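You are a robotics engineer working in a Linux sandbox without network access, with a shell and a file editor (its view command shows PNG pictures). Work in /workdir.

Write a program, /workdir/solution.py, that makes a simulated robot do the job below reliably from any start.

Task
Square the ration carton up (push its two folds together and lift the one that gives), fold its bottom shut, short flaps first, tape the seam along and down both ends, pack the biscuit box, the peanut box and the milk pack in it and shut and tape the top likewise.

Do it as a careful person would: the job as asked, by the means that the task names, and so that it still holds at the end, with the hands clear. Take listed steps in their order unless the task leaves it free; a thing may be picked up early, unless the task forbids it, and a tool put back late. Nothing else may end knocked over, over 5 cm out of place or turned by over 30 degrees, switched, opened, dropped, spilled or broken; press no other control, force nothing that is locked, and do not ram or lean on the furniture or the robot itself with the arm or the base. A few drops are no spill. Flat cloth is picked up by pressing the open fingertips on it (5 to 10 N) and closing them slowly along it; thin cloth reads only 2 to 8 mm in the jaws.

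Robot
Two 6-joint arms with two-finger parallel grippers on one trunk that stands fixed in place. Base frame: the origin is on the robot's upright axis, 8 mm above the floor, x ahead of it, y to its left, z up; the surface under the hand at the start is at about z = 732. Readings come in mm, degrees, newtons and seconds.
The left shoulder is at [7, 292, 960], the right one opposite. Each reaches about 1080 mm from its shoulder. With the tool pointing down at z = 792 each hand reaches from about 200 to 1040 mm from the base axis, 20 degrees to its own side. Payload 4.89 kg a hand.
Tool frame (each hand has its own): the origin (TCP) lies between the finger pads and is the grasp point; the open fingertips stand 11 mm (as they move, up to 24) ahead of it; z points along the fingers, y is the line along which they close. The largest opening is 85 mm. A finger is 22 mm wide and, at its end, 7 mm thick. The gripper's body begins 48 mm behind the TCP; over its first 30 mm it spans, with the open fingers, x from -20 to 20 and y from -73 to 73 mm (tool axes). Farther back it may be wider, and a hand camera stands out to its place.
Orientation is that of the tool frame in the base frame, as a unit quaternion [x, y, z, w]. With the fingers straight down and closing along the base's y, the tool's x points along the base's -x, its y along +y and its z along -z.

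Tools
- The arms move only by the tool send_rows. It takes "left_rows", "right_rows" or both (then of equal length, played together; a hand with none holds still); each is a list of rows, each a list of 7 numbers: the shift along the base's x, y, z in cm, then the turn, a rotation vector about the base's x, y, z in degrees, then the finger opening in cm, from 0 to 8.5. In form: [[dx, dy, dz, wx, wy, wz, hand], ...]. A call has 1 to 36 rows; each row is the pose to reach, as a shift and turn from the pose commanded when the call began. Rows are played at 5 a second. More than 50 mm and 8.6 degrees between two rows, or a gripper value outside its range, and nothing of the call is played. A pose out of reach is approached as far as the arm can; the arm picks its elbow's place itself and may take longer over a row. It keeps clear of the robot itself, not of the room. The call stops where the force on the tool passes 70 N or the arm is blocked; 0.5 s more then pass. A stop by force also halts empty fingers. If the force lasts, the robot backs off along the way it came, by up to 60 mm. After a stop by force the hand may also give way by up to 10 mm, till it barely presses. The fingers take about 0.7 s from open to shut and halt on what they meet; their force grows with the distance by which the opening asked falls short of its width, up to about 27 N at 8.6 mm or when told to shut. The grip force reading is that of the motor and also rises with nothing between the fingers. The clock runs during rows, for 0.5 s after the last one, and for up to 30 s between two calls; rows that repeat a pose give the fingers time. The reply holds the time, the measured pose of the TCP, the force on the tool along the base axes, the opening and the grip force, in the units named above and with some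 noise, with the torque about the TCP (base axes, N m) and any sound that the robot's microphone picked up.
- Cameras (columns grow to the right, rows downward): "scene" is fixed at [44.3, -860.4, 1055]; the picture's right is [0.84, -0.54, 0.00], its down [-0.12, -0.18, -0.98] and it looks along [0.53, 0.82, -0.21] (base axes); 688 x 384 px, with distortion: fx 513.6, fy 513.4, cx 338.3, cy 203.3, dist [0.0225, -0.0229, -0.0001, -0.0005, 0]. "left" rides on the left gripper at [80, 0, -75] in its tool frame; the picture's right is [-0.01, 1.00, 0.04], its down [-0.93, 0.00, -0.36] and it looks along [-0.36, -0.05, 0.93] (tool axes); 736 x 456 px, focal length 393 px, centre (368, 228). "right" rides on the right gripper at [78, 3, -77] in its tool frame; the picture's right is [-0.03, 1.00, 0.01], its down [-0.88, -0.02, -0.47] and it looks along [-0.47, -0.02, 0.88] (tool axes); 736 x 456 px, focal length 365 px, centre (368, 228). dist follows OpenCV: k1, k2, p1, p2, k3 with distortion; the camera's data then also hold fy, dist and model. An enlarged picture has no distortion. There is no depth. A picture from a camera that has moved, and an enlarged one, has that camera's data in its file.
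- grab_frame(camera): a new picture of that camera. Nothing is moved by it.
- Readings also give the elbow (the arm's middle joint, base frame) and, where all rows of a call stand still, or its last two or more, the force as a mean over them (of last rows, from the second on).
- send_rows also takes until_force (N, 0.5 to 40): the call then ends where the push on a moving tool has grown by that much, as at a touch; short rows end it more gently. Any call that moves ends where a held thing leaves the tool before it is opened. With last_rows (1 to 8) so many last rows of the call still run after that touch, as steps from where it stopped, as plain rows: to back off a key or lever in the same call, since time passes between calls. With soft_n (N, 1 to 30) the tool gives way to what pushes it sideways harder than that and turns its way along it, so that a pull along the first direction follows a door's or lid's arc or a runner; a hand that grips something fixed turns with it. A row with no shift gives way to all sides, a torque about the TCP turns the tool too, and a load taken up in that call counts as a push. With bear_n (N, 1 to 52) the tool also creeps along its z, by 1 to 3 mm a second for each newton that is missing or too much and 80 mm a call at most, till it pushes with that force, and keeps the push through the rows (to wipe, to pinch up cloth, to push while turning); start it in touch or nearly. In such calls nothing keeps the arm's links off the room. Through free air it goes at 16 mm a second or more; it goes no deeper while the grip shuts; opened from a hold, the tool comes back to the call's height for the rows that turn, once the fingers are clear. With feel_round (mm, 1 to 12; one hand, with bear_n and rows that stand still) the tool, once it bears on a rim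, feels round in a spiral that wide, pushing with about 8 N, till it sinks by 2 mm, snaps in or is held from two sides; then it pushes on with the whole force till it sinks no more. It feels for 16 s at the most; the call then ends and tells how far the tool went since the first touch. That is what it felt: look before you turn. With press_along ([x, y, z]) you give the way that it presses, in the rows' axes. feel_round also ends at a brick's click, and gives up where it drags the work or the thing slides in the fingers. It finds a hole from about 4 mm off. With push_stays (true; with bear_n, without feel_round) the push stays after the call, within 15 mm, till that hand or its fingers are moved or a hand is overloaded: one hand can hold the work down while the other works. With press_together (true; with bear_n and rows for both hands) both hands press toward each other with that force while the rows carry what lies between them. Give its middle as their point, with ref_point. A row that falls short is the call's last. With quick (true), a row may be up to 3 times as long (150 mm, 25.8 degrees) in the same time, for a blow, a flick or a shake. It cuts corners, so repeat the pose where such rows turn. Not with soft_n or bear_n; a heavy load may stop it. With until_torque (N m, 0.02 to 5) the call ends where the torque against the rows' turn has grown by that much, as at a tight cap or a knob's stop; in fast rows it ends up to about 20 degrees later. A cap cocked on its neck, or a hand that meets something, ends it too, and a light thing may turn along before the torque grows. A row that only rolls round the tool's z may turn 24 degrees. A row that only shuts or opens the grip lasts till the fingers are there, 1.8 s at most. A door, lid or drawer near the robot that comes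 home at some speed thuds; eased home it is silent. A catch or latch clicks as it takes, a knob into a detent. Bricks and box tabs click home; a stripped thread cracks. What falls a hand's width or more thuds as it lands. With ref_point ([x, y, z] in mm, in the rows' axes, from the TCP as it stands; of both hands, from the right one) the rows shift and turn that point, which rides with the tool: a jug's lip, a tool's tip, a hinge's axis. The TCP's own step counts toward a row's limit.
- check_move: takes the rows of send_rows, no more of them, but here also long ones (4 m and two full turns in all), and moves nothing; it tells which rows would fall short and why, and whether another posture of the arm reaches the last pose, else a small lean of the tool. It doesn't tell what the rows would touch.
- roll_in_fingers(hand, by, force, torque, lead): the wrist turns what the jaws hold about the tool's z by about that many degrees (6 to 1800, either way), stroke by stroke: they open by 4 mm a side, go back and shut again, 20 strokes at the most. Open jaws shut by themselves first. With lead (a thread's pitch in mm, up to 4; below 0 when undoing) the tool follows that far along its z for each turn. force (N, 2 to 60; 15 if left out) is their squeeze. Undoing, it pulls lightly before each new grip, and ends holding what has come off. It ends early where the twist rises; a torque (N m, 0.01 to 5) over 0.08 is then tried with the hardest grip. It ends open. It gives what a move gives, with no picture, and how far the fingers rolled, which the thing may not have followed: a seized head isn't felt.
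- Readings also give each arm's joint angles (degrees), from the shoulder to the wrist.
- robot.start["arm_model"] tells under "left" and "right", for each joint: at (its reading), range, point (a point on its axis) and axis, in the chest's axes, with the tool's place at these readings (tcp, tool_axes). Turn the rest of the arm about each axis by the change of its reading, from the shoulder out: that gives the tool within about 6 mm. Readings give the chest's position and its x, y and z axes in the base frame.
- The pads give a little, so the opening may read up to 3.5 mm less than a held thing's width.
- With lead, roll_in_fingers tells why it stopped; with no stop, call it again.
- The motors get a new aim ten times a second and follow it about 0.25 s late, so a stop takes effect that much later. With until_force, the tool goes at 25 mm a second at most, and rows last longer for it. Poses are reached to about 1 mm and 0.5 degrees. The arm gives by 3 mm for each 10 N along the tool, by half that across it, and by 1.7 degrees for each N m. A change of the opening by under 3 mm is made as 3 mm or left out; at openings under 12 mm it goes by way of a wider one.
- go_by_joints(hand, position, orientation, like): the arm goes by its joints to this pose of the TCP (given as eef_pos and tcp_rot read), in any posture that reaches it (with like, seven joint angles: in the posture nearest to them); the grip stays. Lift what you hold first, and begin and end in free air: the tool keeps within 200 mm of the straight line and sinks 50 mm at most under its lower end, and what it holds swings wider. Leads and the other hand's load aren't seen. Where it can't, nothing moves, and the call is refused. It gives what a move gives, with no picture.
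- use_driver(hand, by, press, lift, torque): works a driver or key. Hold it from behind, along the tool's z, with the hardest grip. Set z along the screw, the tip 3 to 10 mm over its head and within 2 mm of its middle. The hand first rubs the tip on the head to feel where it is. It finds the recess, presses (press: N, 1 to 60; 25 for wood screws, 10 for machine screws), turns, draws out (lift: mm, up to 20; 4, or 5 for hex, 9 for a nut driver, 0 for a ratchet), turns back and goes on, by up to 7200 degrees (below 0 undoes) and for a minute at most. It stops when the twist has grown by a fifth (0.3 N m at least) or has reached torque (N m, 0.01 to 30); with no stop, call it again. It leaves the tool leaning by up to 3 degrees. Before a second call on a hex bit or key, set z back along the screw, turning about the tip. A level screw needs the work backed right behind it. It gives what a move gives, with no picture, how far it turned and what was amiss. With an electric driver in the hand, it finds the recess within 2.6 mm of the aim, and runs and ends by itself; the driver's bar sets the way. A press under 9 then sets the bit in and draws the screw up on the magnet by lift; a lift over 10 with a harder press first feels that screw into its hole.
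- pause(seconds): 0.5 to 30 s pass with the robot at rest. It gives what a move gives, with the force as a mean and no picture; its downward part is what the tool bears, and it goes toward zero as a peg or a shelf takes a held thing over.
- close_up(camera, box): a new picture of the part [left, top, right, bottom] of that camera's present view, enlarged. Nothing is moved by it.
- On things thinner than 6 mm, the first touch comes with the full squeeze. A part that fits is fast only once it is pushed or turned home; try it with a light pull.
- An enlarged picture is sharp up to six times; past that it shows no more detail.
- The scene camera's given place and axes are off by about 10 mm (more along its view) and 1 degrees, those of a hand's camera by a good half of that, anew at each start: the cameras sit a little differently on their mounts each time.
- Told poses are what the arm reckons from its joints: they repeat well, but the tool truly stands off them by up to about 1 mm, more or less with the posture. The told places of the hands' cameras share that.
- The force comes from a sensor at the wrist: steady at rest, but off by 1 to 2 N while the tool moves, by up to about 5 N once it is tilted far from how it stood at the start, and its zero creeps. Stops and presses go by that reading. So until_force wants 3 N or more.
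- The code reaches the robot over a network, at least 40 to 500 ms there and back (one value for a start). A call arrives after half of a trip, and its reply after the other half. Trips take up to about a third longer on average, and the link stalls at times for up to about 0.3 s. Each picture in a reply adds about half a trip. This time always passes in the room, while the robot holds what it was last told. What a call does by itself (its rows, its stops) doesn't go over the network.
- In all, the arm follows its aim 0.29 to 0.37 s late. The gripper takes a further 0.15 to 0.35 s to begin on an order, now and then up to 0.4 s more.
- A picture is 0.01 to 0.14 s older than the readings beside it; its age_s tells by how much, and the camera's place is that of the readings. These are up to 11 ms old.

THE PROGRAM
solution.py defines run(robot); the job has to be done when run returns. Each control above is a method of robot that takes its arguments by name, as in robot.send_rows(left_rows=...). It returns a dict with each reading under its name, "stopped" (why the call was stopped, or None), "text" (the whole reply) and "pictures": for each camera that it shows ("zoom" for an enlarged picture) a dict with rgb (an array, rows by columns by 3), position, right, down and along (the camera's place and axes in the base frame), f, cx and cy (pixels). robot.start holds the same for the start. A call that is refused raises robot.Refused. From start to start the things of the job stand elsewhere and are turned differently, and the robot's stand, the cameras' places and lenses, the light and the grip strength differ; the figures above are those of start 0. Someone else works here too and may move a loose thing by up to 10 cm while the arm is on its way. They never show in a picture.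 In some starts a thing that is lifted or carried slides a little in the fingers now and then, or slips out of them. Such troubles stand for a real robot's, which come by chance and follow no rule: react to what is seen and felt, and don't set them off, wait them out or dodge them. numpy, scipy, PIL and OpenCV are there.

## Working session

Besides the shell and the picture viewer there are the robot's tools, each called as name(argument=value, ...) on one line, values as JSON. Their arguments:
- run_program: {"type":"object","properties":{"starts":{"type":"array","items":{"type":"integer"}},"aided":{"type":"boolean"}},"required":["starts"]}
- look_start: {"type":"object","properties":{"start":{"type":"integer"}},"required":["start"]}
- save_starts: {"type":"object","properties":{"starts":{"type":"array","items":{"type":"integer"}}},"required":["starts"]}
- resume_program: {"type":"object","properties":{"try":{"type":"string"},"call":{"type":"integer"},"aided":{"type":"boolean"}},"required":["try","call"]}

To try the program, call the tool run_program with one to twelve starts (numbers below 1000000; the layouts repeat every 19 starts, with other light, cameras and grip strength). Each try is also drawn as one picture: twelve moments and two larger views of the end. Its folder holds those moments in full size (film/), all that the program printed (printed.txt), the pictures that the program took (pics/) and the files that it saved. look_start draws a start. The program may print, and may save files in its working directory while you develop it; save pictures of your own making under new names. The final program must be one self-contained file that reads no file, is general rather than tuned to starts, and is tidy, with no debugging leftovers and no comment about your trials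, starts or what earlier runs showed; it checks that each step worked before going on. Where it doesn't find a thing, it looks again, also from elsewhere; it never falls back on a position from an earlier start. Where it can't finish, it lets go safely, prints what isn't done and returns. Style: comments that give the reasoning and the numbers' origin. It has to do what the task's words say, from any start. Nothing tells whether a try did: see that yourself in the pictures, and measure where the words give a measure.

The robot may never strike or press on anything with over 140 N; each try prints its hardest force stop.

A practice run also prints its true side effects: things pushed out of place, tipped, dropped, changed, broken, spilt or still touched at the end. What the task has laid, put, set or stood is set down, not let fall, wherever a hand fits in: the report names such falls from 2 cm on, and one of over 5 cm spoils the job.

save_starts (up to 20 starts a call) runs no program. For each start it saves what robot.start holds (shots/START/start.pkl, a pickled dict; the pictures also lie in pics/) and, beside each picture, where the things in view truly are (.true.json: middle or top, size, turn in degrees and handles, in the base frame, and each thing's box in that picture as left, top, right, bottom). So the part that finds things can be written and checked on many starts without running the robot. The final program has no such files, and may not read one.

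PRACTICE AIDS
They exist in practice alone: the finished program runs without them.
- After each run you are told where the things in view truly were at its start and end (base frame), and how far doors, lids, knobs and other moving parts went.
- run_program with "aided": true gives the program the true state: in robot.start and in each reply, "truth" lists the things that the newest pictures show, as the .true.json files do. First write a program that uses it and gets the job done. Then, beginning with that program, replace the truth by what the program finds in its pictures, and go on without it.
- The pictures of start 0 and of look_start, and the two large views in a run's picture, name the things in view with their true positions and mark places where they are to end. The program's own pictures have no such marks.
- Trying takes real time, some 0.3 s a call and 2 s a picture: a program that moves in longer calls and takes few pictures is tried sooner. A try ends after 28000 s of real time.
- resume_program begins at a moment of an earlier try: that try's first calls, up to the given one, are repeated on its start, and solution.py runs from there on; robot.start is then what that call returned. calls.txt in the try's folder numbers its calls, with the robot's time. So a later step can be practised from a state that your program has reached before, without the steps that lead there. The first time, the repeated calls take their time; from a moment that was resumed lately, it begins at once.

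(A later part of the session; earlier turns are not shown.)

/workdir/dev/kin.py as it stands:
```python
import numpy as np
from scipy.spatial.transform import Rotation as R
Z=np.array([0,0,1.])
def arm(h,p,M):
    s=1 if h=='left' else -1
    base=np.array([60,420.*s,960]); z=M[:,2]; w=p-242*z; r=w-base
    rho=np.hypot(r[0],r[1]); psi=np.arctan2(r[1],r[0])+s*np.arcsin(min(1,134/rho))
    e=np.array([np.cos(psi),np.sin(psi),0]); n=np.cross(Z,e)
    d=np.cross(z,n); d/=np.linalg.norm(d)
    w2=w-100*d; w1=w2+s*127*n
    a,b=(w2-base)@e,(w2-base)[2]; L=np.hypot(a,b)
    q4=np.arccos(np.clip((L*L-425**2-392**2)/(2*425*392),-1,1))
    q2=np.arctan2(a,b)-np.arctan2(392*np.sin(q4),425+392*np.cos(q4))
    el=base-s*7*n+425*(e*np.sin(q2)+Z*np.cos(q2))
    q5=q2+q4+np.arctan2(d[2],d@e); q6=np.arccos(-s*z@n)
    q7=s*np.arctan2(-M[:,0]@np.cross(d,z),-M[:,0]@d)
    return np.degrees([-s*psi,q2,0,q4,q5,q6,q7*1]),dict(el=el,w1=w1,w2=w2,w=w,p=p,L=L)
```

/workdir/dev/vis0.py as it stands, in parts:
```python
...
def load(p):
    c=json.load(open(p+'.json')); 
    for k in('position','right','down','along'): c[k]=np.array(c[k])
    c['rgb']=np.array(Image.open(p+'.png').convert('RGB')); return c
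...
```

```bash
cd /workdir/dev; cat > fitself.py <<'EOF'
from kin import *
import pickle,re,collections
np.set_printoptions(precision=0,suppress=True,linewidth=200)
out=pickle.load(open('../runs/014_start5/probe.pkl','rb'))
def caps(h,p,M):
    s=1 if h=='left' else -1
    q,P=arm(h,p,M); base=np.array([60,420.*s,960]); n=(P['w1']-P['w2'])/127  # outward
    z=M[:,2]
    return q,dict(base=(base-160*Z,base+30*Z),sh=(base,base-150*n),up=(base-138*n,P['el']-131*n),el=(P['el']-140*n,P['el']),fore=(P['el'],P['w1']),w1=(P['w1'],P['w2']),w2=(P['w2'],P['w']),w3=(P['w'],p-140*z),g=(p-140*z,p-60*z),tcp=(p-60*z,p),cam=(p+M@[79,0,-92],)*2,kn=(p+M@[0,60,-55],p+M@[0,-60,-55]))
t=np.linspace(0,1,25)[:,None]
def dist(A,B):
    a=A[0]+t*(A[1]-A[0]); b=B[0]+t*(B[1]-B[0]); return np.linalg.norm(a[:,None]-b,axis=2).min()
ev=[]
for path,text in out:
    best=None
    for m in re.finditer(r'(left|right) hand would fall short: .*?\(row (\d+): (.*?); short by ([\d.]+)',text):
        e=(int(m[2]),m[1],m[3],float(m[4]))
        if best is None or e[0]<best[0]: best=e
    ev.append((path,best))
if __name__=='__main__':
    print(collections.Counter((len(p),b and b[2],b and b[0]>1) for p,b in ev))
    print(out[0][1][:600])
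    res=collections.defaultdict(list)
    for path,b in ev:
        if b and len(path)==2 and b[0]>1 and 'other arm' in b[2]:
            C={h:caps(h,*path[h][b[0]-1])[1] for h in path}
            rad=dict(base=60,sh=60,up=55,el=55,fore=40,w1=42,w2=42,w3=40,g=40,tcp=20,cam=15,kn=15)
            d=sorted((dist(C['left'][i],C['right'][j])-rad[i]-rad[j],i,j) for i in rad for j in rad)[0]
            res[tuple(sorted(d[1:]))].append(int(d[0]))
    for k in sorted(res): print(k,sorted(res[k]))
EOF
python3 fitself.py
```

```text
Counter({(2, 'the arm would meet the other arm', True): 95, (1, "the arm would meet the robot's body", True): 88, (1, None, None): 81, (2, None, None): 59, (2, 'joint 3 at its end (1 is at the shoulder)', True): 34, (1, 'the arm would meet the other arm', False): 23, (1, 'the arm would meet the other arm', True): 13, (1, 'joint 6 at its end (1 is at the shoulder)', True): 9, (2, 'joint 3 at its end (1 is at the shoulder)', False): 5, (2, "the arm would meet the robot's body", False): 5, (1, "the arm can't take that pose from this posture", True): 4, (1, 'joint 3 at its end (1 is at the shoulder)', False): 2, (2, "the arm would meet the robot's body", True): 1, (2, 'the arm is stretched', True): 1})
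left hand would fall short: row 32, 33 (row 32: the arm would meet the other arm; short by 4.0 mm and 0.0 degrees; another posture of the arm reaches the last pose)
('cam', 'g') [-38, -30, -29, -26, 6]
('cam', 'w1') [-6]
('cam', 'w2') [-3, 1, 1, 2, 3, 4, 6, 14]
('cam', 'w3') [-23, -4, 0, 0]
('el', 'w1') [16]
('fore', 'w2') [11, 18]
('g', 'g') [-58, -26]
('g', 'kn') [-50, -30, -29, -25, -25, -17, -13, -10, -10, -3, 0]
('g', 'tcp') [-45, -26]
('g', 'w1') [11]
('g', 'w2') [0, 2, 4, 6, 6, 8, 11, 12, 19, 25]
('g', 'w3') [-7, -4, 11]
('kn', 'kn') [-28, -22, 5]
('kn', 'tcp') [-2]
('kn', 'w2') [-2, -1, 0, 4]
('kn', 'w3') [-11, -11, -8, -8, -2, -2, 1, 2]
('tcp', 'w3') [-16, -13]
('w1', 'w2') [-10, -9, -6, -5, -4, 1, 14, 16, 18, 32]
('w1', 'w3') [5]
('w2', 'w2') [-10, -10, -10, -5, 2, 3, 3, 3]
('w2', 'w3') [-13, -6, -6, -6, -2, 3, 4, 10]
```

```bash
cd /workdir && ls dev runs && cat dev/lib0.py
```

```text
dev:
all_scene.png
e1.py
e10.py
e11.py
e12.py
e2.py
e3.py
e4.py
e5.py
e6.py
e7.py
e8.py
e9.py
fitself.py
kin.py
lib0.py
m.png
m2.png
mont.py
vis0.py

runs:
002_start0
003_start0
004_start0
005_start0
006_start0
007_start0
008_start5
009_start9
010_start9
011_start9
012_start9
013_start9
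014_start5
import numpy as np, pickle, time
from scipy.spatial.transform import Rotation as R
Z=np.array([0,0,1.])
def unit(v):
    v=np.asarray(v,float); return v/np.linalg.norm(v)
def rot_zx(z,x):
    z=unit(z); x=np.asarray(x,float); x=unit(x-z*(x@z)); return R.from_matrix(np.array([x,np.cross(z,x),z]).T)
def rot_zy(z,y):
    z=unit(z); y=np.asarray(y,float); y=unit(y-z*(y@z)); return R.from_matrix(np.array([np.cross(y,z),y,z]).T)
def about(ax,deg): return R.from_rotvec(unit(ax)*deg,degrees=True)
def cosd(a): return np.cos(np.radians(a))
def sind(a): return np.sin(np.radians(a))
DOWN=R.from_quat([0,1,0,0])
def f1(v): return np.round(np.asarray(v,float),1).tolist()
class Bot:
    def __init__(s,robot):
        s.r=robot; s.last=robot.start; s.n=0; s.T={}; s.log=[]
        s.cmd={h:[s.pos(h),s.rot(h),min(85,s.last[h+'_gripper_width'])] for h in('left','right')}
        for h in s.cmd:
            if s.last[h+'_gripper_force']>8: s.cmd[h][2]=0
        s.take(robot.start,count=False)
    def take(s,r,count=True):
        s.n+=count
        if 'left_eef_pos' in r: s.last=r
        for t in r.get('truth') or []: s.T[t['name'].replace('ration carton ','')]=dict(t,n=s.n)
        s.log.append({k:v for k,v in r.items() if k not in('pictures',)})
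        return r
    def save(s): pickle.dump(s.log,open('log.pkl','wb'))
    def pos(s,h): return np.array(s.last[h+'_eef_pos'],float)
    def rot(s,h): return R.from_quat(s.last[h+'_tcp_rot'])
    def F(s,h): return np.array(s.last[h+'_ft_force'],float)
    def pic(s,c): return s.take(s.r.grab_frame(camera=c))['pictures'][c]
    def zoom(s,c,box): return s.take(s.r.close_up(camera=c,box=[int(b) for b in box]))['pictures']['zoom']
    def pause(s,t): return s.take(s.r.pause(seconds=t))
    def sync(s,h): s.cmd[h][0]=s.pos(h); s.cmd[h][1]=s.rot(h)
    def go(s,left=None,right=None,v=200,w=38,hold=0,**kw):
        """left/right: list of (pos,rot,width) (None entries keep); equal length if both"""
        W={h:(x if isinstance(x,list) else [x]) for h,x in(('left',left),('right',right)) if x is not None}
        cur={h:list(s.cmd[h]) for h in W}; path={h:[] for h in W}
        for i in range(max(len(x) for x in W.values())):
            n=1; tg={}
            for h in W:
                q=list(W[h][min(i,len(W[h])-1)])+[None]*3
                tg[h]=[cur[h][k] if q[k] is None else q[k] for k in range(3)]
                tg[h][0]=np.array(tg[h][0],float)
                n=max(n,int(np.ceil(np.linalg.norm(tg[h][0]-cur[h][0])/(v/5)-1e-6)),int(np.ceil(np.degrees((tg[h][1]*cur[h][1].inv()).magnitude())/(w/5)-1e-6)))
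            for h in W:
                rv=(tg[h][1]*cur[h][1].inv()).as_rotvec()
                for k in range(1,n+1):
                    path[h].append([cur[h][0]+(tg[h][0]-cur[h][0])*k/n,R.from_rotvec(rv*k/n)*cur[h][1],tg[h][2]])
                cur[h]=tg[h]
        for h in W: path[h]+=[path[h][-1]]*hold
        N=len(next(iter(path.values())))
        for a in range(0,N,36):
            rows={h+'_rows':[[*map(float,(p-s.cmd[h][0])/10),*map(float,(r*s.cmd[h][1].inv()).as_rotvec(degrees=True)),g/10] for p,r,g in path[h][a:a+36]] for h in W}
            r=s.take(s.r.send_rows(**rows,**kw))
            for h in W: s.cmd[h]=list(path[h][min(a+35,N-1)])
            extra=[l for l in r['text'].split('\n') if not l.startswith(('clock','left_','right_','chest','left joints','right joints'))]
            if extra: print('   call',s.n,extra)
            if r['stopped']:
                for h in W: s.sync(h)
                if 'until_force' not in kw: raise Abort()
                return r
            for h in W:
                e=np.linalg.norm(s.pos(h)-s.cmd[h][0]); ea=np.degrees((s.rot(h)*s.cmd[h][1].inv()).magnitude())
                if e>15 or ea>8:
                    print('   call',s.n,h,'OFF by',round(e),round(ea)); raise Abort()
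        return r
    def ang(s):
        g=lambda n:('%d%s'%(s.T[n]['now'],'' if s.T[n]['n']==s.n else '?')) if n in s.T else '-'
        c=s.T.get('ration carton',{})
        return 'W '+g('right wall')+' B(l,r,f,b) '+' '.join(g(x+' bottom flap') for x in('left','right','front','back'))+' T '+' '.join(g(x+' top flap') for x in('left','right','front','back'))+' C %s y%s t%s'%([int(x) for x in c.get('centre',[])],c.get('yaw'),c.get('tilt'))
    def say(s,tag=''):
        print(s.n,tag,'t%.0f'%s.last['clock'],'FL',f1(s.F('left')),'FR',f1(s.F('right')),s.ang())
def tip(p,rot,w=0,d=24): return (np.asarray(p,float)-rot.apply([0,0,d]),rot,w)
def project(c,p):
    d=np.asarray(p,float)-c['position']; z=d@c['along']
    return np.array([c['cx']+c['f']*(d@c['right'])/z,c['cy']+c['f']*(d@c['down'])/z])
def zoom_at(b,cam,c,p,k=5):
    x,y=project(c,p); H,W=c['rgb'].shape[:2]; w,h=W/k/2,H/k/2
    x=np.clip(x,w,W-w-1); y=np.clip(y,h,H-h-1)
    return b.zoom(cam,[x-w,y-h,x+w,y+h])

class Abort(Exception): pass
def run(robot):
    t0=time.time(); b=Bot(robot)
    try: main(b)
    except Abort: print('ABORT'); b.pic('scene'); b.say()
    b.save(); print('real',round(time.time()-t0))
```

```bash
cd /workdir && cat dev/e9.py && cat dev/e10.py && cat dev/e11.py && cat dev/kin.py
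```

```text
def main(b):
    c=b.T['ration carton']; a=c['yaw']; u=np.array([cosd(a),sind(a),0]); v=np.cross(Z,u)
    o=np.array(c['centre']); o[2]=c['foot_top_z'][0]+0.3
    P=lambda x,y,z:o+x*u+y*v+z*Z
    def edge(p,r,w=0): return (np.asarray(p)-r.apply([-11,0,24 if w==0 else 11]),r,w)
    RR=lambda t:rot_zx(-Z*cosd(t)-u*sind(t),u); RL=lambda t:rot_zx(-Z*cosd(t)+u*sind(t),-u)
    def rep(tag): b.pic('scene'); b.say(tag)
    def run2(W,**k): b.go(left=[w[0] for w in W],right=[w[1] for w in W],**k)
    rR=RR(15); rL=RL(6)
    b.go(left=[edge(P(-115,0,150),rL),edge(P(-115,0,20),rL)],right=[edge(P(260,0,150),rR),edge(P(260,0,20),rR)])
    b.go(left=[edge(P(-112,0,3),rL),edge(P(-106,0,3),rL)],right=[edge(P(252,0,9),rR),edge(P(246,0,9),rR)],v=50)
    b.go(left=edge(P(-105+9,0,3),rL),right=edge(P(245-9,0,9),rR),v=15); b.say()
    def both(th,pre=None):
        if pre is None: pre=np.interp(th,[5,10,20,30,50,90],[9,7,4,2,0,-1])
        tl=np.interp(th,[55,88],[6,27]); be=max(np.degrees((22*sind(tl)-2.3)/210),th-88)
        B=P(105,0,3.3); A=B+210*(-u*cosd(be)+Z*sind(be)); C=B+140*(u*cosd(th-be)+Z*sind(th-be)); d=unit(C-A)
        return edge(A+pre*d,RL(tl)),edge(C-pre*d,RR(np.interp(th,[45,85],[15,30])))
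    run2([both(t) for t in (5,10,20,30,40,50,60,70,80,90,100,110,120,130,135)],v=80,hold=2); b.say('135')
    b.pause(10)
    run2([both(t) for t in (125,115,105,95,88)]+[(edge(P(-118,0,12),RL(27)),edge(P(125,0,150),RR(30))),(edge(P(-135,0,30),RL(30)),edge(P(165,0,150),RR(30)))],v=80); rep('rel')
    def sq(ang,gap,h):
        r=about(u,-ang); n0=about(u,45); c=P(0,0,h)
        return edge(c-u*(108.5+gap),r*n0*RL(35),85),edge(c+u*(108.5+gap),r*n0*RR(35),85)
    run2([sq(0,50,73.5)]); run2([sq(0,-4,73.5)],v=60); rep('squeeze')
    run2([sq(0,-4,120),sq(20,-4,150),sq(45,-4,160),sq(70,-4,160),sq(90,-4,140)],v=150); rep('turned')
    run2([sq(90,-4,126.5)],v=40); b.say('down')
    run2([sq(90,5,126.5),sq(90,30,126.5)],v=60); rep('stand')
    def sf(al,r=55):
        t=np.interp(al,[0,90],[15,15]); x=106.75-r*sind(al)+1.75*cosd(al); z=178+r*cosd(al)+1.75*sind(al)
        z+=max(0,22*sind(al+t-90))
        return edge(P(-x,0,z),RL(t)),edge(P(x,0,z),RR(t))
    run2([sq(70,40,200),sf(-20)])
    for m in (90,110,130):
        run2([sf(a) for a in range(0,m+1,10)],v=60,hold=2,**({} if m==90 else dict(until_force=12))); rep('sf %d'%m)
        run2([sf(a) for a in range(min(m,100),-1,-20)],v=100); rep('rel')
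def main(b):
    b.pic('scene')
    c=(np.array(b.T['left wall']['centre'])+b.T['right wall']['centre'])/2; u=unit((np.array(b.T['right wall']['centre'])-b.T['left wall']['centre'])*[1,1,0]); v=np.cross(Z,u)
    o=c.copy(); o[2]=737.3
    P=lambda x,y,z:o+x*u+y*v+z*Z
    def edge(p,r,w=0): return (np.asarray(p)-r.apply([-11,0,24 if w==0 else 11]),r,w)
    RR=lambda t:rot_zx(-Z*cosd(t)-u*sind(t),u); RL=lambda t:rot_zx(-Z*cosd(t)+u*sind(t),-u)
    def rep(tag): b.pic('scene'); b.say(tag)
    def run2(W,**k): b.go(left=[w[0] for w in W],right=[w[1] for w in W],**k)
    def sf(al,r=55):
        t=np.interp(al,[0,90],[15,15]); x=106.75-r*sind(al)+1.75*cosd(al); z=178+r*cosd(al)+1.75*sind(al)
        z+=max(0,22*sind(al+t-90))
        return edge(P(-x,0,z),RL(t)),edge(P(x,0,z),RR(t))
    for T in (10,25):
        run2([sf(a) for a in range(60,131,10)],v=60,hold=2); b.say(); b.pause(T); rep('sf')
        run2([sf(a) for a in range(100,39,-20)],v=100); rep('rel')
    b.pause(20); rep('later')
    # near long flap: right hand holds a short flap's hinge down, left folds
    rr=RR(0)
    rn=lambda t:rot_zx(-Z*cosd(t)+v*sind(t),-v)
    def lf(al,r=55):
        t=np.interp(al,[0,70],[15,0]); x=71.75-r*sind(al)+1.75*cosd(al); z=182+r*cosd(al)+1.75*sind(al)
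        return edge(P(-45,-x,z),rn(t)),edge(P(45,x,z),about(Z,180)*rn(t))
    rR=about(Z,90)*RR(15)
    def lf(al,r=50):
        t=20; x=71.75-r*sind(al)+1.75*cosd(al); z=182+r*cosd(al)+1.75*sind(al)+max(0,22*sind(al+t-90))
        return edge(P(0,-x,z),rn(t)),edge(P(0,x,z),about(Z,180)*rn(t))
    up=lambda w,d:(w[0]+d*Z,w[1],w[2])
    run2([(up(b.cmd['left'],70),up(b.cmd['right'],70))])
    l,r=lf(-25)
    rows=lambda h,w:[[*map(float,(w[0]-b.cmd[h][0])/10),*map(float,(w[1]*b.cmd[h][1].inv()).as_rotvec(degrees=True)),0]]
    print(b.take(b.r.check_move(left_rows=rows('left',up(l,60)),right_rows=rows('right',up(r,60)))))
    b.go(left=(up(l,60)[0]-100*u-60*v,l[1]))
    b.go(right=up(r,60)); b.go(left=[(up(l,60)[0]-60*v,),up(l,60)]); rep('above')
    run2([lf(-25)]+[lf(a) for a in range(0,91,10)],v=60,hold=3); rep('lf')
    b.pause(30); rep('30s')
    run2([lf(a) for a in (80,60,40,20)],v=100); rep('rel')
def main(b):
    sc=b.r.start['pictures']['scene']
    c=b.T['ration carton']; a=c['yaw']; u=np.array([cosd(a),sind(a),0]); v=np.cross(Z,u)
    o=np.array(c['centre']); o[2]=c['foot_top_z'][0]+0.3
    P=lambda x,y,z:o+x*u+y*v+z*Z
    g=b.T['red tape gun']; G=about(Z,g['yaw']); go=np.array(g['centre']); go[2]=o[2]
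    tau=45; gr=rot_zy([sind(tau),0,-cosd(tau)],[0,1,0]); gp=np.array([-72,-16,39.]); roller=np.array([137,-54,28.])
    r0=G*gr; p0=go+G.apply(gp)
    b.go(right=[(p0+120*Z,r0,60),(p0+50*Z,)],left=tip(P(-30,0,60),rot_zx(-Z+0.3*u,-u))); b.pic('right')
    b.go(right=(p0,),v=40,left=tip(P(-30,0,5),rot_zx(-Z+0.3*u,-u))); b.say('at handle')
    b.go(right=(None,None,0),hold=4); b.say('grip %s'%b.last['right_gripper_width']); b.pic('right')
    b.go(right=(p0+60*Z,),v=60,hold=4); b.say('lift %s'%b.last['right_ft_torque']); b.pic('right'); print(b.T['red tape gun'])
    def gun(p,el,d=-v):
        gx=-(d*cosd(el)+Z*sind(el)); gz=np.cross(Z,d); Gr=rot_zx(gz,gx)
        return (p+Gr.apply(gp-roller),Gr*gr,0)
    b.go(right=[(p0+200*Z,),gun(P(200,80,120),60),gun(P(170,80,45),60)],hold=4); b.say('over %s'%b.last['right_ft_torque']); F0=b.F('right'); b.pic('right')
    def rep(t,pic=True):
        print(b.n,t,f1(b.F('right')-F0),f1(b.last['right_ft_torque']),b.last['right_gripper_width'])
        if pic: zoom_at(b,'scene',sc,P(170,10,50),3)
    b.go(right=gun(P(170,80,5),60),v=20,until_force=6); h=45-(gun(P(170,80,45),60)[0]-b.pos('right'))[2]; print('touch',h)
    h-=6
    b.go(right=gun(P(170,80,h),60),v=20,hold=4); rep('press')
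    for y in (60,30,-20):
        b.go(right=gun(P(170,y,h),60),v=40,hold=3); rep('roll %d'%y,y<0)
    b.go(right=gun(P(170,-40,h+30),60),v=40,hold=3); rep('lift')
    b.go(right=gun(P(170,-60,h),60),v=40,hold=3); rep('down')
    for el in (90,115,130,145):
        b.go(right=[gun(P(170,-60,h),e) for e in (el-10,el-5,el)],v=100,hold=3); rep('el %d'%el,el>120)
    b.go(right=gun(P(170,-70,h+40),145),v=40,hold=3); rep('up')
    print([k for k in b.T])
import numpy as np
from scipy.spatial.transform import Rotation as R
Z=np.array([0,0,1.])
def arm(h,p,M):
    s=1 if h=='left' else -1
    base=np.array([60,420.*s,960]); z=M[:,2]; w=p-242*z; r=w-base
    rho=np.hypot(r[0],r[1]); psi=np.arctan2(r[1],r[0])+s*np.arcsin(min(1,134/rho))
    e=np.array([np.cos(psi),np.sin(psi),0]); n=np.cross(Z,e)
    d=np.cross(z,n); d/=np.linalg.norm(d)
    w2=w-100*d; w1=w2+s*127*n
    a,b=(w2-base)@e,(w2-base)[2]; L=np.hypot(a,b)
    q4=np.arccos(np.clip((L*L-425**2-392**2)/(2*425*392),-1,1))
    q2=np.arctan2(a,b)-np.arctan2(392*np.sin(q4),425+392*np.cos(q4))
    el=base-s*7*n+425*(e*np.sin(q2)+Z*np.cos(q2))
    q5=q2+q4+np.arctan2(d[2],d@e); q6=np.arccos(-s*z@n)
    q7=s*np.arctan2(-M[:,0]@np.cross(d,z),-M[:,0]@d)
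    return np.degrees([-s*psi,q2,0,q4,q5,q6,q7*1]),dict(el=el,w1=w1,w2=w2,w=w,p=p,L=L)
```

View /workdir/start0/pics/000_scene.png

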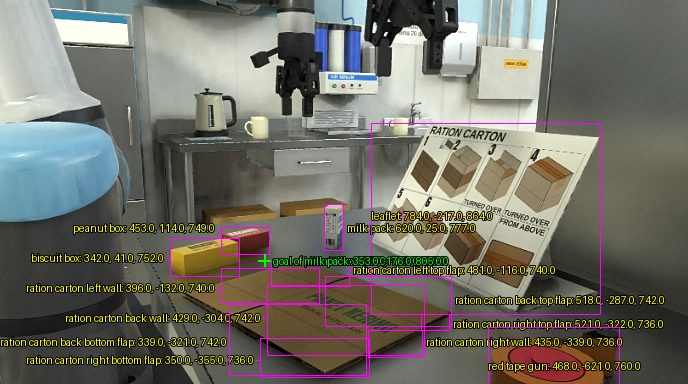

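View /workdir/start0/pics/000_right.png

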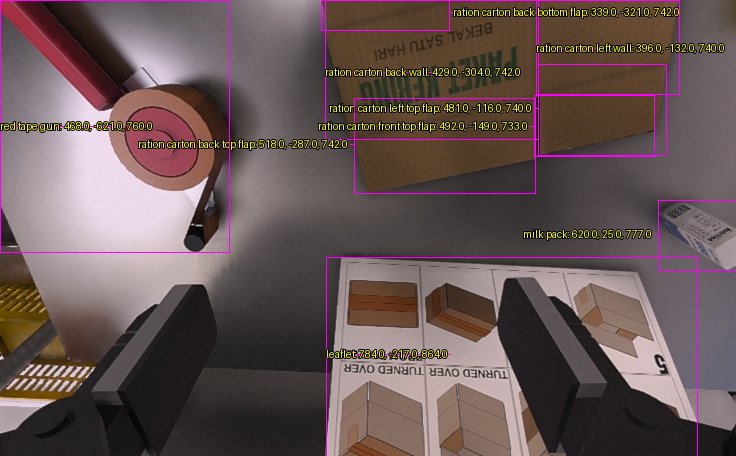

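```bash
cd /workdir && ls shots/0 shots/0/pics runs/013_start9 runs/013_start9/pics && python3 -c "
import json,glob
for s in range(19):
    T={}
    for f in glob.glob(f'shots/{s}/**/*.true.json',recursive=True):
        d=json.load(open(f))
        d=d if isinstance(d,list) else d.get('things',d)
        for t in d: T[t['name']]=t
    if s==0:
        for k,t in T.items(): print(t)
    print(s,[(k[:14],[int(x) for x in t['centre']],t.get('yaw')) for k,t in T.items() if 'flap' not in k and 'wall' not in k])
"; cat dev/fitself.py
```

```text
runs/013_start9:
calls.txt
film
film.png
log.pkl
pics
printed.txt
solution.py

runs/013_start9/pics:
000_left.json
000_left.png
000_right.json
000_right.png
000_scene.json
000_scene.png
002_right.json
002_right.png
006_right.json
006_right.png
009_right.json
009_right.png
012_right.json
012_right.png
015_zoom.json
015_zoom.png
021_zoom.json
021_zoom.png
023_zoom.json
023_zoom.png
026_zoom.json
026_zoom.png
031_zoom.json
031_zoom.png
033_scene.json
033_scene.png

shots/0:
pics
start.pkl

shots/0/pics:
000_left.json
000_left.png
000_left.true.json
000_right.json
000_right.png
000_right.true.json
000_scene.json
000_scene.png
000_scene.true.json
{'name': 'ration carton', 'centre': [402.0, -167.0, 733.0], 'size': [210.0, 111.0, 4.0], 'yaw': -79.0, 'tilt': 0, 'foot_top_z': [731.0, 735.0], 'box': [91, 0, 248, 64]}
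{'name': 'biscuit box', 'centre': [342.0, 41.0, 752.0], 'size': [118.0, 47.0, 41.0], 'yaw': 13.0, 'tilt': 0, 'foot_top_z': [731.0, 773.0]}
{'name': 'ration carton inside', 'top': [353.0, -176.0, 805.0], 'size': [198.0, 128.0], 'yaw': -79.0}
{'name': 'peanut box', 'centre': [453.0, 114.0, 749.0], 'size': [88.0, 52.0, 35.0], 'yaw': 12.0, 'tilt': 0, 'foot_top_z': [731.0, 767.0], 'box': [409, 0, 495, 107]}
{'name': 'milk pack', 'centre': [620.0, 25.0, 777.0], 'size': [39.0, 31.0, 91.0], 'yaw': 42.0, 'tilt': 0, 'foot_top_z': [731.0, 822.0], 'box': [304, 208, 371, 299]}
{'name': 'ration carton left top flap', 'centre': [481.0, -116.0, 740.0], 'handles': [[508.0, -110.0, 740.0]], 'moves': 'turns', 'axis': [-0.19, 0.98, -0.03], 'pivot': [446.0, -122.0, 740.0], 'now': 0.0, 'shut_open': [90.0, 0.0], 'box': [91, 20, 266, 140]}
{'name': 'ration carton right wall', 'centre': [435.0, -339.0, 736.0], 'moves': 'turns', 'axis': [-0.98, -0.19, 0.0], 'pivot': [422.0, -270.0, 735.0], 'now': 2.0, 'shut_open': [90.0, 0.0]}
{'name': 'ration carton back wall', 'centre': [429.0, -304.0, 742.0], 'moves': 'turns', 'axis': [-0.98, -0.19, 0.0], 'pivot': [449.0, -407.0, 740.0], 'now': 178.0, 'shut_open': [90.0, 0.0], 'box': [0, 0, 92, 84]}
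{'name': 'ration carton right top flap', 'centre': [521.0, -322.0, 736.0], 'handles': [[548.0, -317.0, 736.0]], 'moves': 'turns', 'axis': [0.19, -0.98, 0.03], 'pivot': [486.0, -329.0, 736.0], 'now': -0.0, 'shut_open': [90.0, 0.0]}
{'name': 'ration carton back top flap', 'centre': [518.0, -287.0, 742.0], 'handles': [[545.0, -281.0, 742.0]], 'moves': 'turns', 'axis': [-0.19, 0.98, 0.0], 'pivot': [483.0, -293.0, 742.0], 'now': 0.0, 'shut_open': [90.0, 0.0], 'box': [0, 64, 122, 171]}
{'name': 'ration carton front top flap', 'centre': [492.0, -149.0, 733.0], 'handles': [[519.0, -144.0, 733.0]], 'moves': 'turns', 'axis': [0.19, -0.98, 0.0], 'pivot': [457.0, -156.0, 733.0], 'now': 0.0, 'shut_open': [90.0, 0.0], 'box': [89, 28, 268, 145]}
{'name': 'ration carton right bottom flap', 'centre': [350.0, -355.0, 736.0], 'handles': [[319.0, -338.0, 735.0]], 'moves': 'turns', 'axis': [-0.19, 0.98, -0.03], 'pivot': [385.0, -348.0, 736.0], 'now': -0.0, 'shut_open': [90.0, 0.0]}
{'name': 'ration carton back bottom flap', 'centre': [339.0, -321.0, 742.0], 'handles': [[319.0, -360.0, 742.0]], 'moves': 'turns', 'axis': [0.19, -0.98, 0.0], 'pivot': [374.0, -315.0, 742.0], 'now': 0.0, 'shut_open': [90.0, 0.0]}
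{'name': 'ration carton left wall', 'centre': [396.0, -132.0, 740.0], 'moves': 'turns', 'axis': [-0.98, -0.19, 0.0], 'pivot': [409.0, -201.0, 740.0], 'now': 2.0, 'shut_open': [90.0, 0.0], 'box': [63, 0, 245, 59]}
{'name': 'red tape gun', 'centre': [468.0, -621.0, 760.0], 'size': [307.0, 125.0, 58.0], 'yaw': 32.0, 'tilt': 0, 'foot_top_z': [731.0, 789.0], 'handles': [[397.0, -685.0, 760.0]]}
{'name': 'leaflet', 'centre': [784.0, -217.0, 864.0], 'size': [420.0, 193.0, 265.0], 'yaw': -95.0, 'tilt': 0, 'foot_top_z': [731.0, 997.0], 'box': [0, 277, 326, 456]}
from kin import *
import pickle,re,collections
np.set_printoptions(precision=0,suppress=True,linewidth=200)
out=pickle.load(open('../runs/014_start5/probe.pkl','rb'))
def caps(h,p,M):
    s=1 if h=='left' else -1
    q,P=arm(h,p,M); base=np.array([60,420.*s,960]); n=(P['w1']-P['w2'])/127  # outward
    z=M[:,2]
    return q,dict(base=(base-160*Z,base+30*Z),sh=(base,base-150*n),up=(base-138*n,P['el']-131*n),el=(P['el']-140*n,P['el']),fore=(P['el'],P['w1']),w1=(P['w1'],P['w2']),w2=(P['w2'],P['w']),w3=(P['w'],p-140*z),g=(p-140*z,p-60*z),tcp=(p-60*z,p),cam=(p+M@[79,0,-92],)*2,kn=(p+M@[0,60,-55],p+M@[0,-60,-55]))
t=np.linspace(0,1,25)[:,None]
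def dist(A,B):
    a=A[0]+t*(A[1]-A[0]); b=B[0]+t*(B[1]-B[0]); return np.linalg.norm(a[:,None]-b,axis=2).min()
ev=[]
for path,text in out:
    best=None
    for m in re.finditer(r'(left|right) hand would fall short: .*?\(row (\d+): (.*?); short by ([\d.]+)',text):
        e=(int(m[2]),m[1],m[3],float(m[4]))
        if best is None or e[0]<best[0]: best=e
    ev.append((path,best))
if __name__=='__main__':
    print(collections.Counter((len(p),b and b[2],b and b[0]>1) for p,b in ev))
    print(out[0][1][:600])
    res=collections.defaultdict(list)
    for path,b in ev:
        if b and len(path)==2 and b[0]>1 and 'other arm' in b[2]:
            C={h:caps(h,*path[h][b[0]-1])[1] for h in path}
            rad=dict(base=60,sh=60,up=55,el=55,fore=40,w1=42,w2=42,w3=40,g=40,tcp=20,cam=15,kn=15)
            d=sorted((dist(C['left'][i],C['right'][j])-rad[i]-rad[j],i,j) for i in rad for j in rad)[0]
            res[tuple(sorted(d[1:]))].append(int(d[0]))
    for k in sorted(res): print(k,sorted(res[k]))Traceback (most recent call last):
  File "<string>", line 11, in <module>
    print(s,[(k[:14],[int(x) for x in t['centre']],t.get('yaw')) for k,t in T.items() if 'flap' not in k and 'wall' not in k])
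                                      ~^^^^^^^^^^
KeyError: 'centre'
```

```bash
cd /workdir && cat > dev/lay.py <<'E'
import json,glob
def truth(s):
    T={}
    for f in glob.glob(f'/workdir/shots/{s}/**/*.true.json',recursive=True):
        d=json.load(open(f))
        d=d if isinstance(d,list) else d.get('things',d)
        for t in d: T[t['name']]=t
    return T
if __name__=='__main__':
  for s in range(19):
    T=truth(s)
    print(s,' '.join('%s(%d,%d)%d'%(n,*T[k]['centre'][:2],T[k]['yaw']) for n,k in (('C','ration carton'),('G','red tape gun'),('L','leaflet'),('b','biscuit box'),('p','peanut box'),('m','milk pack')) if k in T))
E
python3 dev/lay.py; cat runs/012_start9/calls.txt | head -60; cat dev/vis0.py
```

```text
0 C(402,-167)-79 G(468,-621)32 L(784,-217)-95 b(342,41)13 p(453,114)12 m(620,25)42
1 C(738,-180)-101 b(773,168)63 p(739,0)74 m(610,94)-119
2 C(646,-164)-23 G(649,-475)-25 b(537,94)79 p(704,208)-176 m(670,80)-14
3 C(454,-103)-116 G(544,-523)-11 L(772,-84)-87 b(398,207)-48 p(505,220)44 m(429,64)29
4 C(665,-163)-117 G(657,-584)63 L(990,-264)-92 b(578,8)9 p(635,165)126 m(809,79)66
5 C(781,-180)-98 b(741,51)26 p(741,138)30 m(588,161)-180
6 C(741,-181)-106 b(849,151)-143 p(710,21)-140 m(733,185)35
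7 C(699,-213)-121 b(608,204)-91 p(828,-49)-117 m(709,-28)4
8 G(538,-613)19 L(729,-161)-72 b(295,42)102 p(484,-13)70 m(392,218)155
9 C(664,-227)-91 G(660,-577)-25 b(840,89)-165 p(834,228)133 m(739,8)-100
10 C(795,-145)-55 b(776,142)-137 p(643,93)66 m(814,63)-16
11 C(456,-147)-78 G(529,-539)34 L(797,-205)-80 b(401,203)-81 p(333,54)-35 m(440,66)-97
12 C(509,-122)-131 G(417,-499)14 L(760,-280)-94 b(447,98)138 p(590,196)-171 m(530,24)-23
13 C(467,-33)-78 G(558,-414)52 L(837,-31)-82 b(319,208)-51 p(518,230)138 m(405,137)-30
14 C(406,-149)-90 G(497,-602)-54 L(774,-97)-102 b(404,81)180 p(384,188)-155 m(528,101)40
15 C(643,-154)-92 G(627,-614)1 L(923,-281)-83 b(739,184)7 p(756,61)-12 m(866,105)177
16 C(501,-210)-113 G(621,-595)-27 L(776,-167)-88 b(307,-36)111 p(377,222)44 m(424,64)-26
17 C(356,-122)-103 G(516,-553)-27 L(779,-215)-104 b(571,226)-110 p(406,87)162 m(559,4)-70
18 C(635,-167)-94 b(585,118)-30 p(751,172)2 m(832,-67)-40
1 4.0 s send_rows
2 5.4 s send_rows
3 7.1 s send_rows
4 14.7 s send_rows
5 25.4 s pause
6 29.8 s send_rows
7 30.0 s grab_frame
8 32.1 s send_rows
9 34.0 s send_rows
10 34.1 s grab_frame
11 38.2 s send_rows
12 38.4 s grab_frame
13 39.7 s send_rows
14 41.4 s send_rows
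15 41.5 s grab_frame
16 44.0 s send_rows
17 47.5 s send_rows
18 47.6 s grab_frame
19 49.7 s send_rows
20 49.9 s grab_frame
21 55.3 s send_rows
22 55.5 s grab_frame
23 57.6 s send_rows
24 57.7 s grab_frame
25 63.6 s send_rows
26 63.7 s grab_frame
27 66.0 s send_rows
28 66.2 s grab_frame
29 69.9 s send_rows
30 80.6 s pause
31 80.7 s grab_frame
32 82.7 s send_rows
33 82.8 s grab_frame
34 86.0 s send_rows
35 111.6 s pause
36 111.8 s grab_frame
37 114.6 s send_rows
38 114.8 s grab_frame
39 135.5 s pause
40 135.7 s grab_frame
41 137.1 s send_rows
42 137.3 s check_move
43 140.5 s send_rows
44 143.8 s send_rows
45 144.8 s send_rows
46 145.0 s grab_frame
import json,numpy as np,cv2
from PIL import Image
def load(p):
    c=json.load(open(p+'.json')); 
    for k in('position','right','down','along'): c[k]=np.array(c[k])
    c['rgb']=np.array(Image.open(p+'.png').convert('RGB')); return c
def proj(c,P):
    d=P-c['position']; z=d@c['along']
    return np.stack([c['cx']+c['f']*(d@c['right'])/z,c['cy']+c['f']*(d@c['down'])/z],-1)
def ortho(c,o,ex,ey,xr,yr,s,grid=0):
    X,Y=np.meshgrid(np.arange(xr[0],xr[1],1/s),np.arange(yr[1],yr[0],-1/s))
    uv=proj(c,o+X[...,None]*ex+Y[...,None]*ey).astype(np.float32)-0.5
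    im=cv2.remap(c['rgb'],uv[...,0],uv[...,1],cv2.INTER_CUBIC)
    if grid:
        im=(255*(im/255.)**0.6).astype(np.uint8); ov=im.copy()
        for x in range(int(np.ceil(xr[0]/grid))*grid,xr[1],grid):
            cv2.line(ov,(int((x-xr[0])*s),0),(int((x-xr[0])*s),im.shape[0]),(0,255,255),1); cv2.putText(im,str(x),(int((x-xr[0])*s)+2,12),0,0.4,(255,255,0))
        for y in range(int(np.ceil(yr[0]/grid))*grid,yr[1],grid):
            cv2.line(ov,(0,int((yr[1]-y)*s)),(im.shape[1],int((yr[1]-y)*s)),(0,255,255),1); cv2.putText(im,str(y),(2,int((yr[1]-y)*s)-2),0,0.4,(255,255,0))
        im=cv2.addWeighted(im,0.75,ov,0.25,0)
    return im
```

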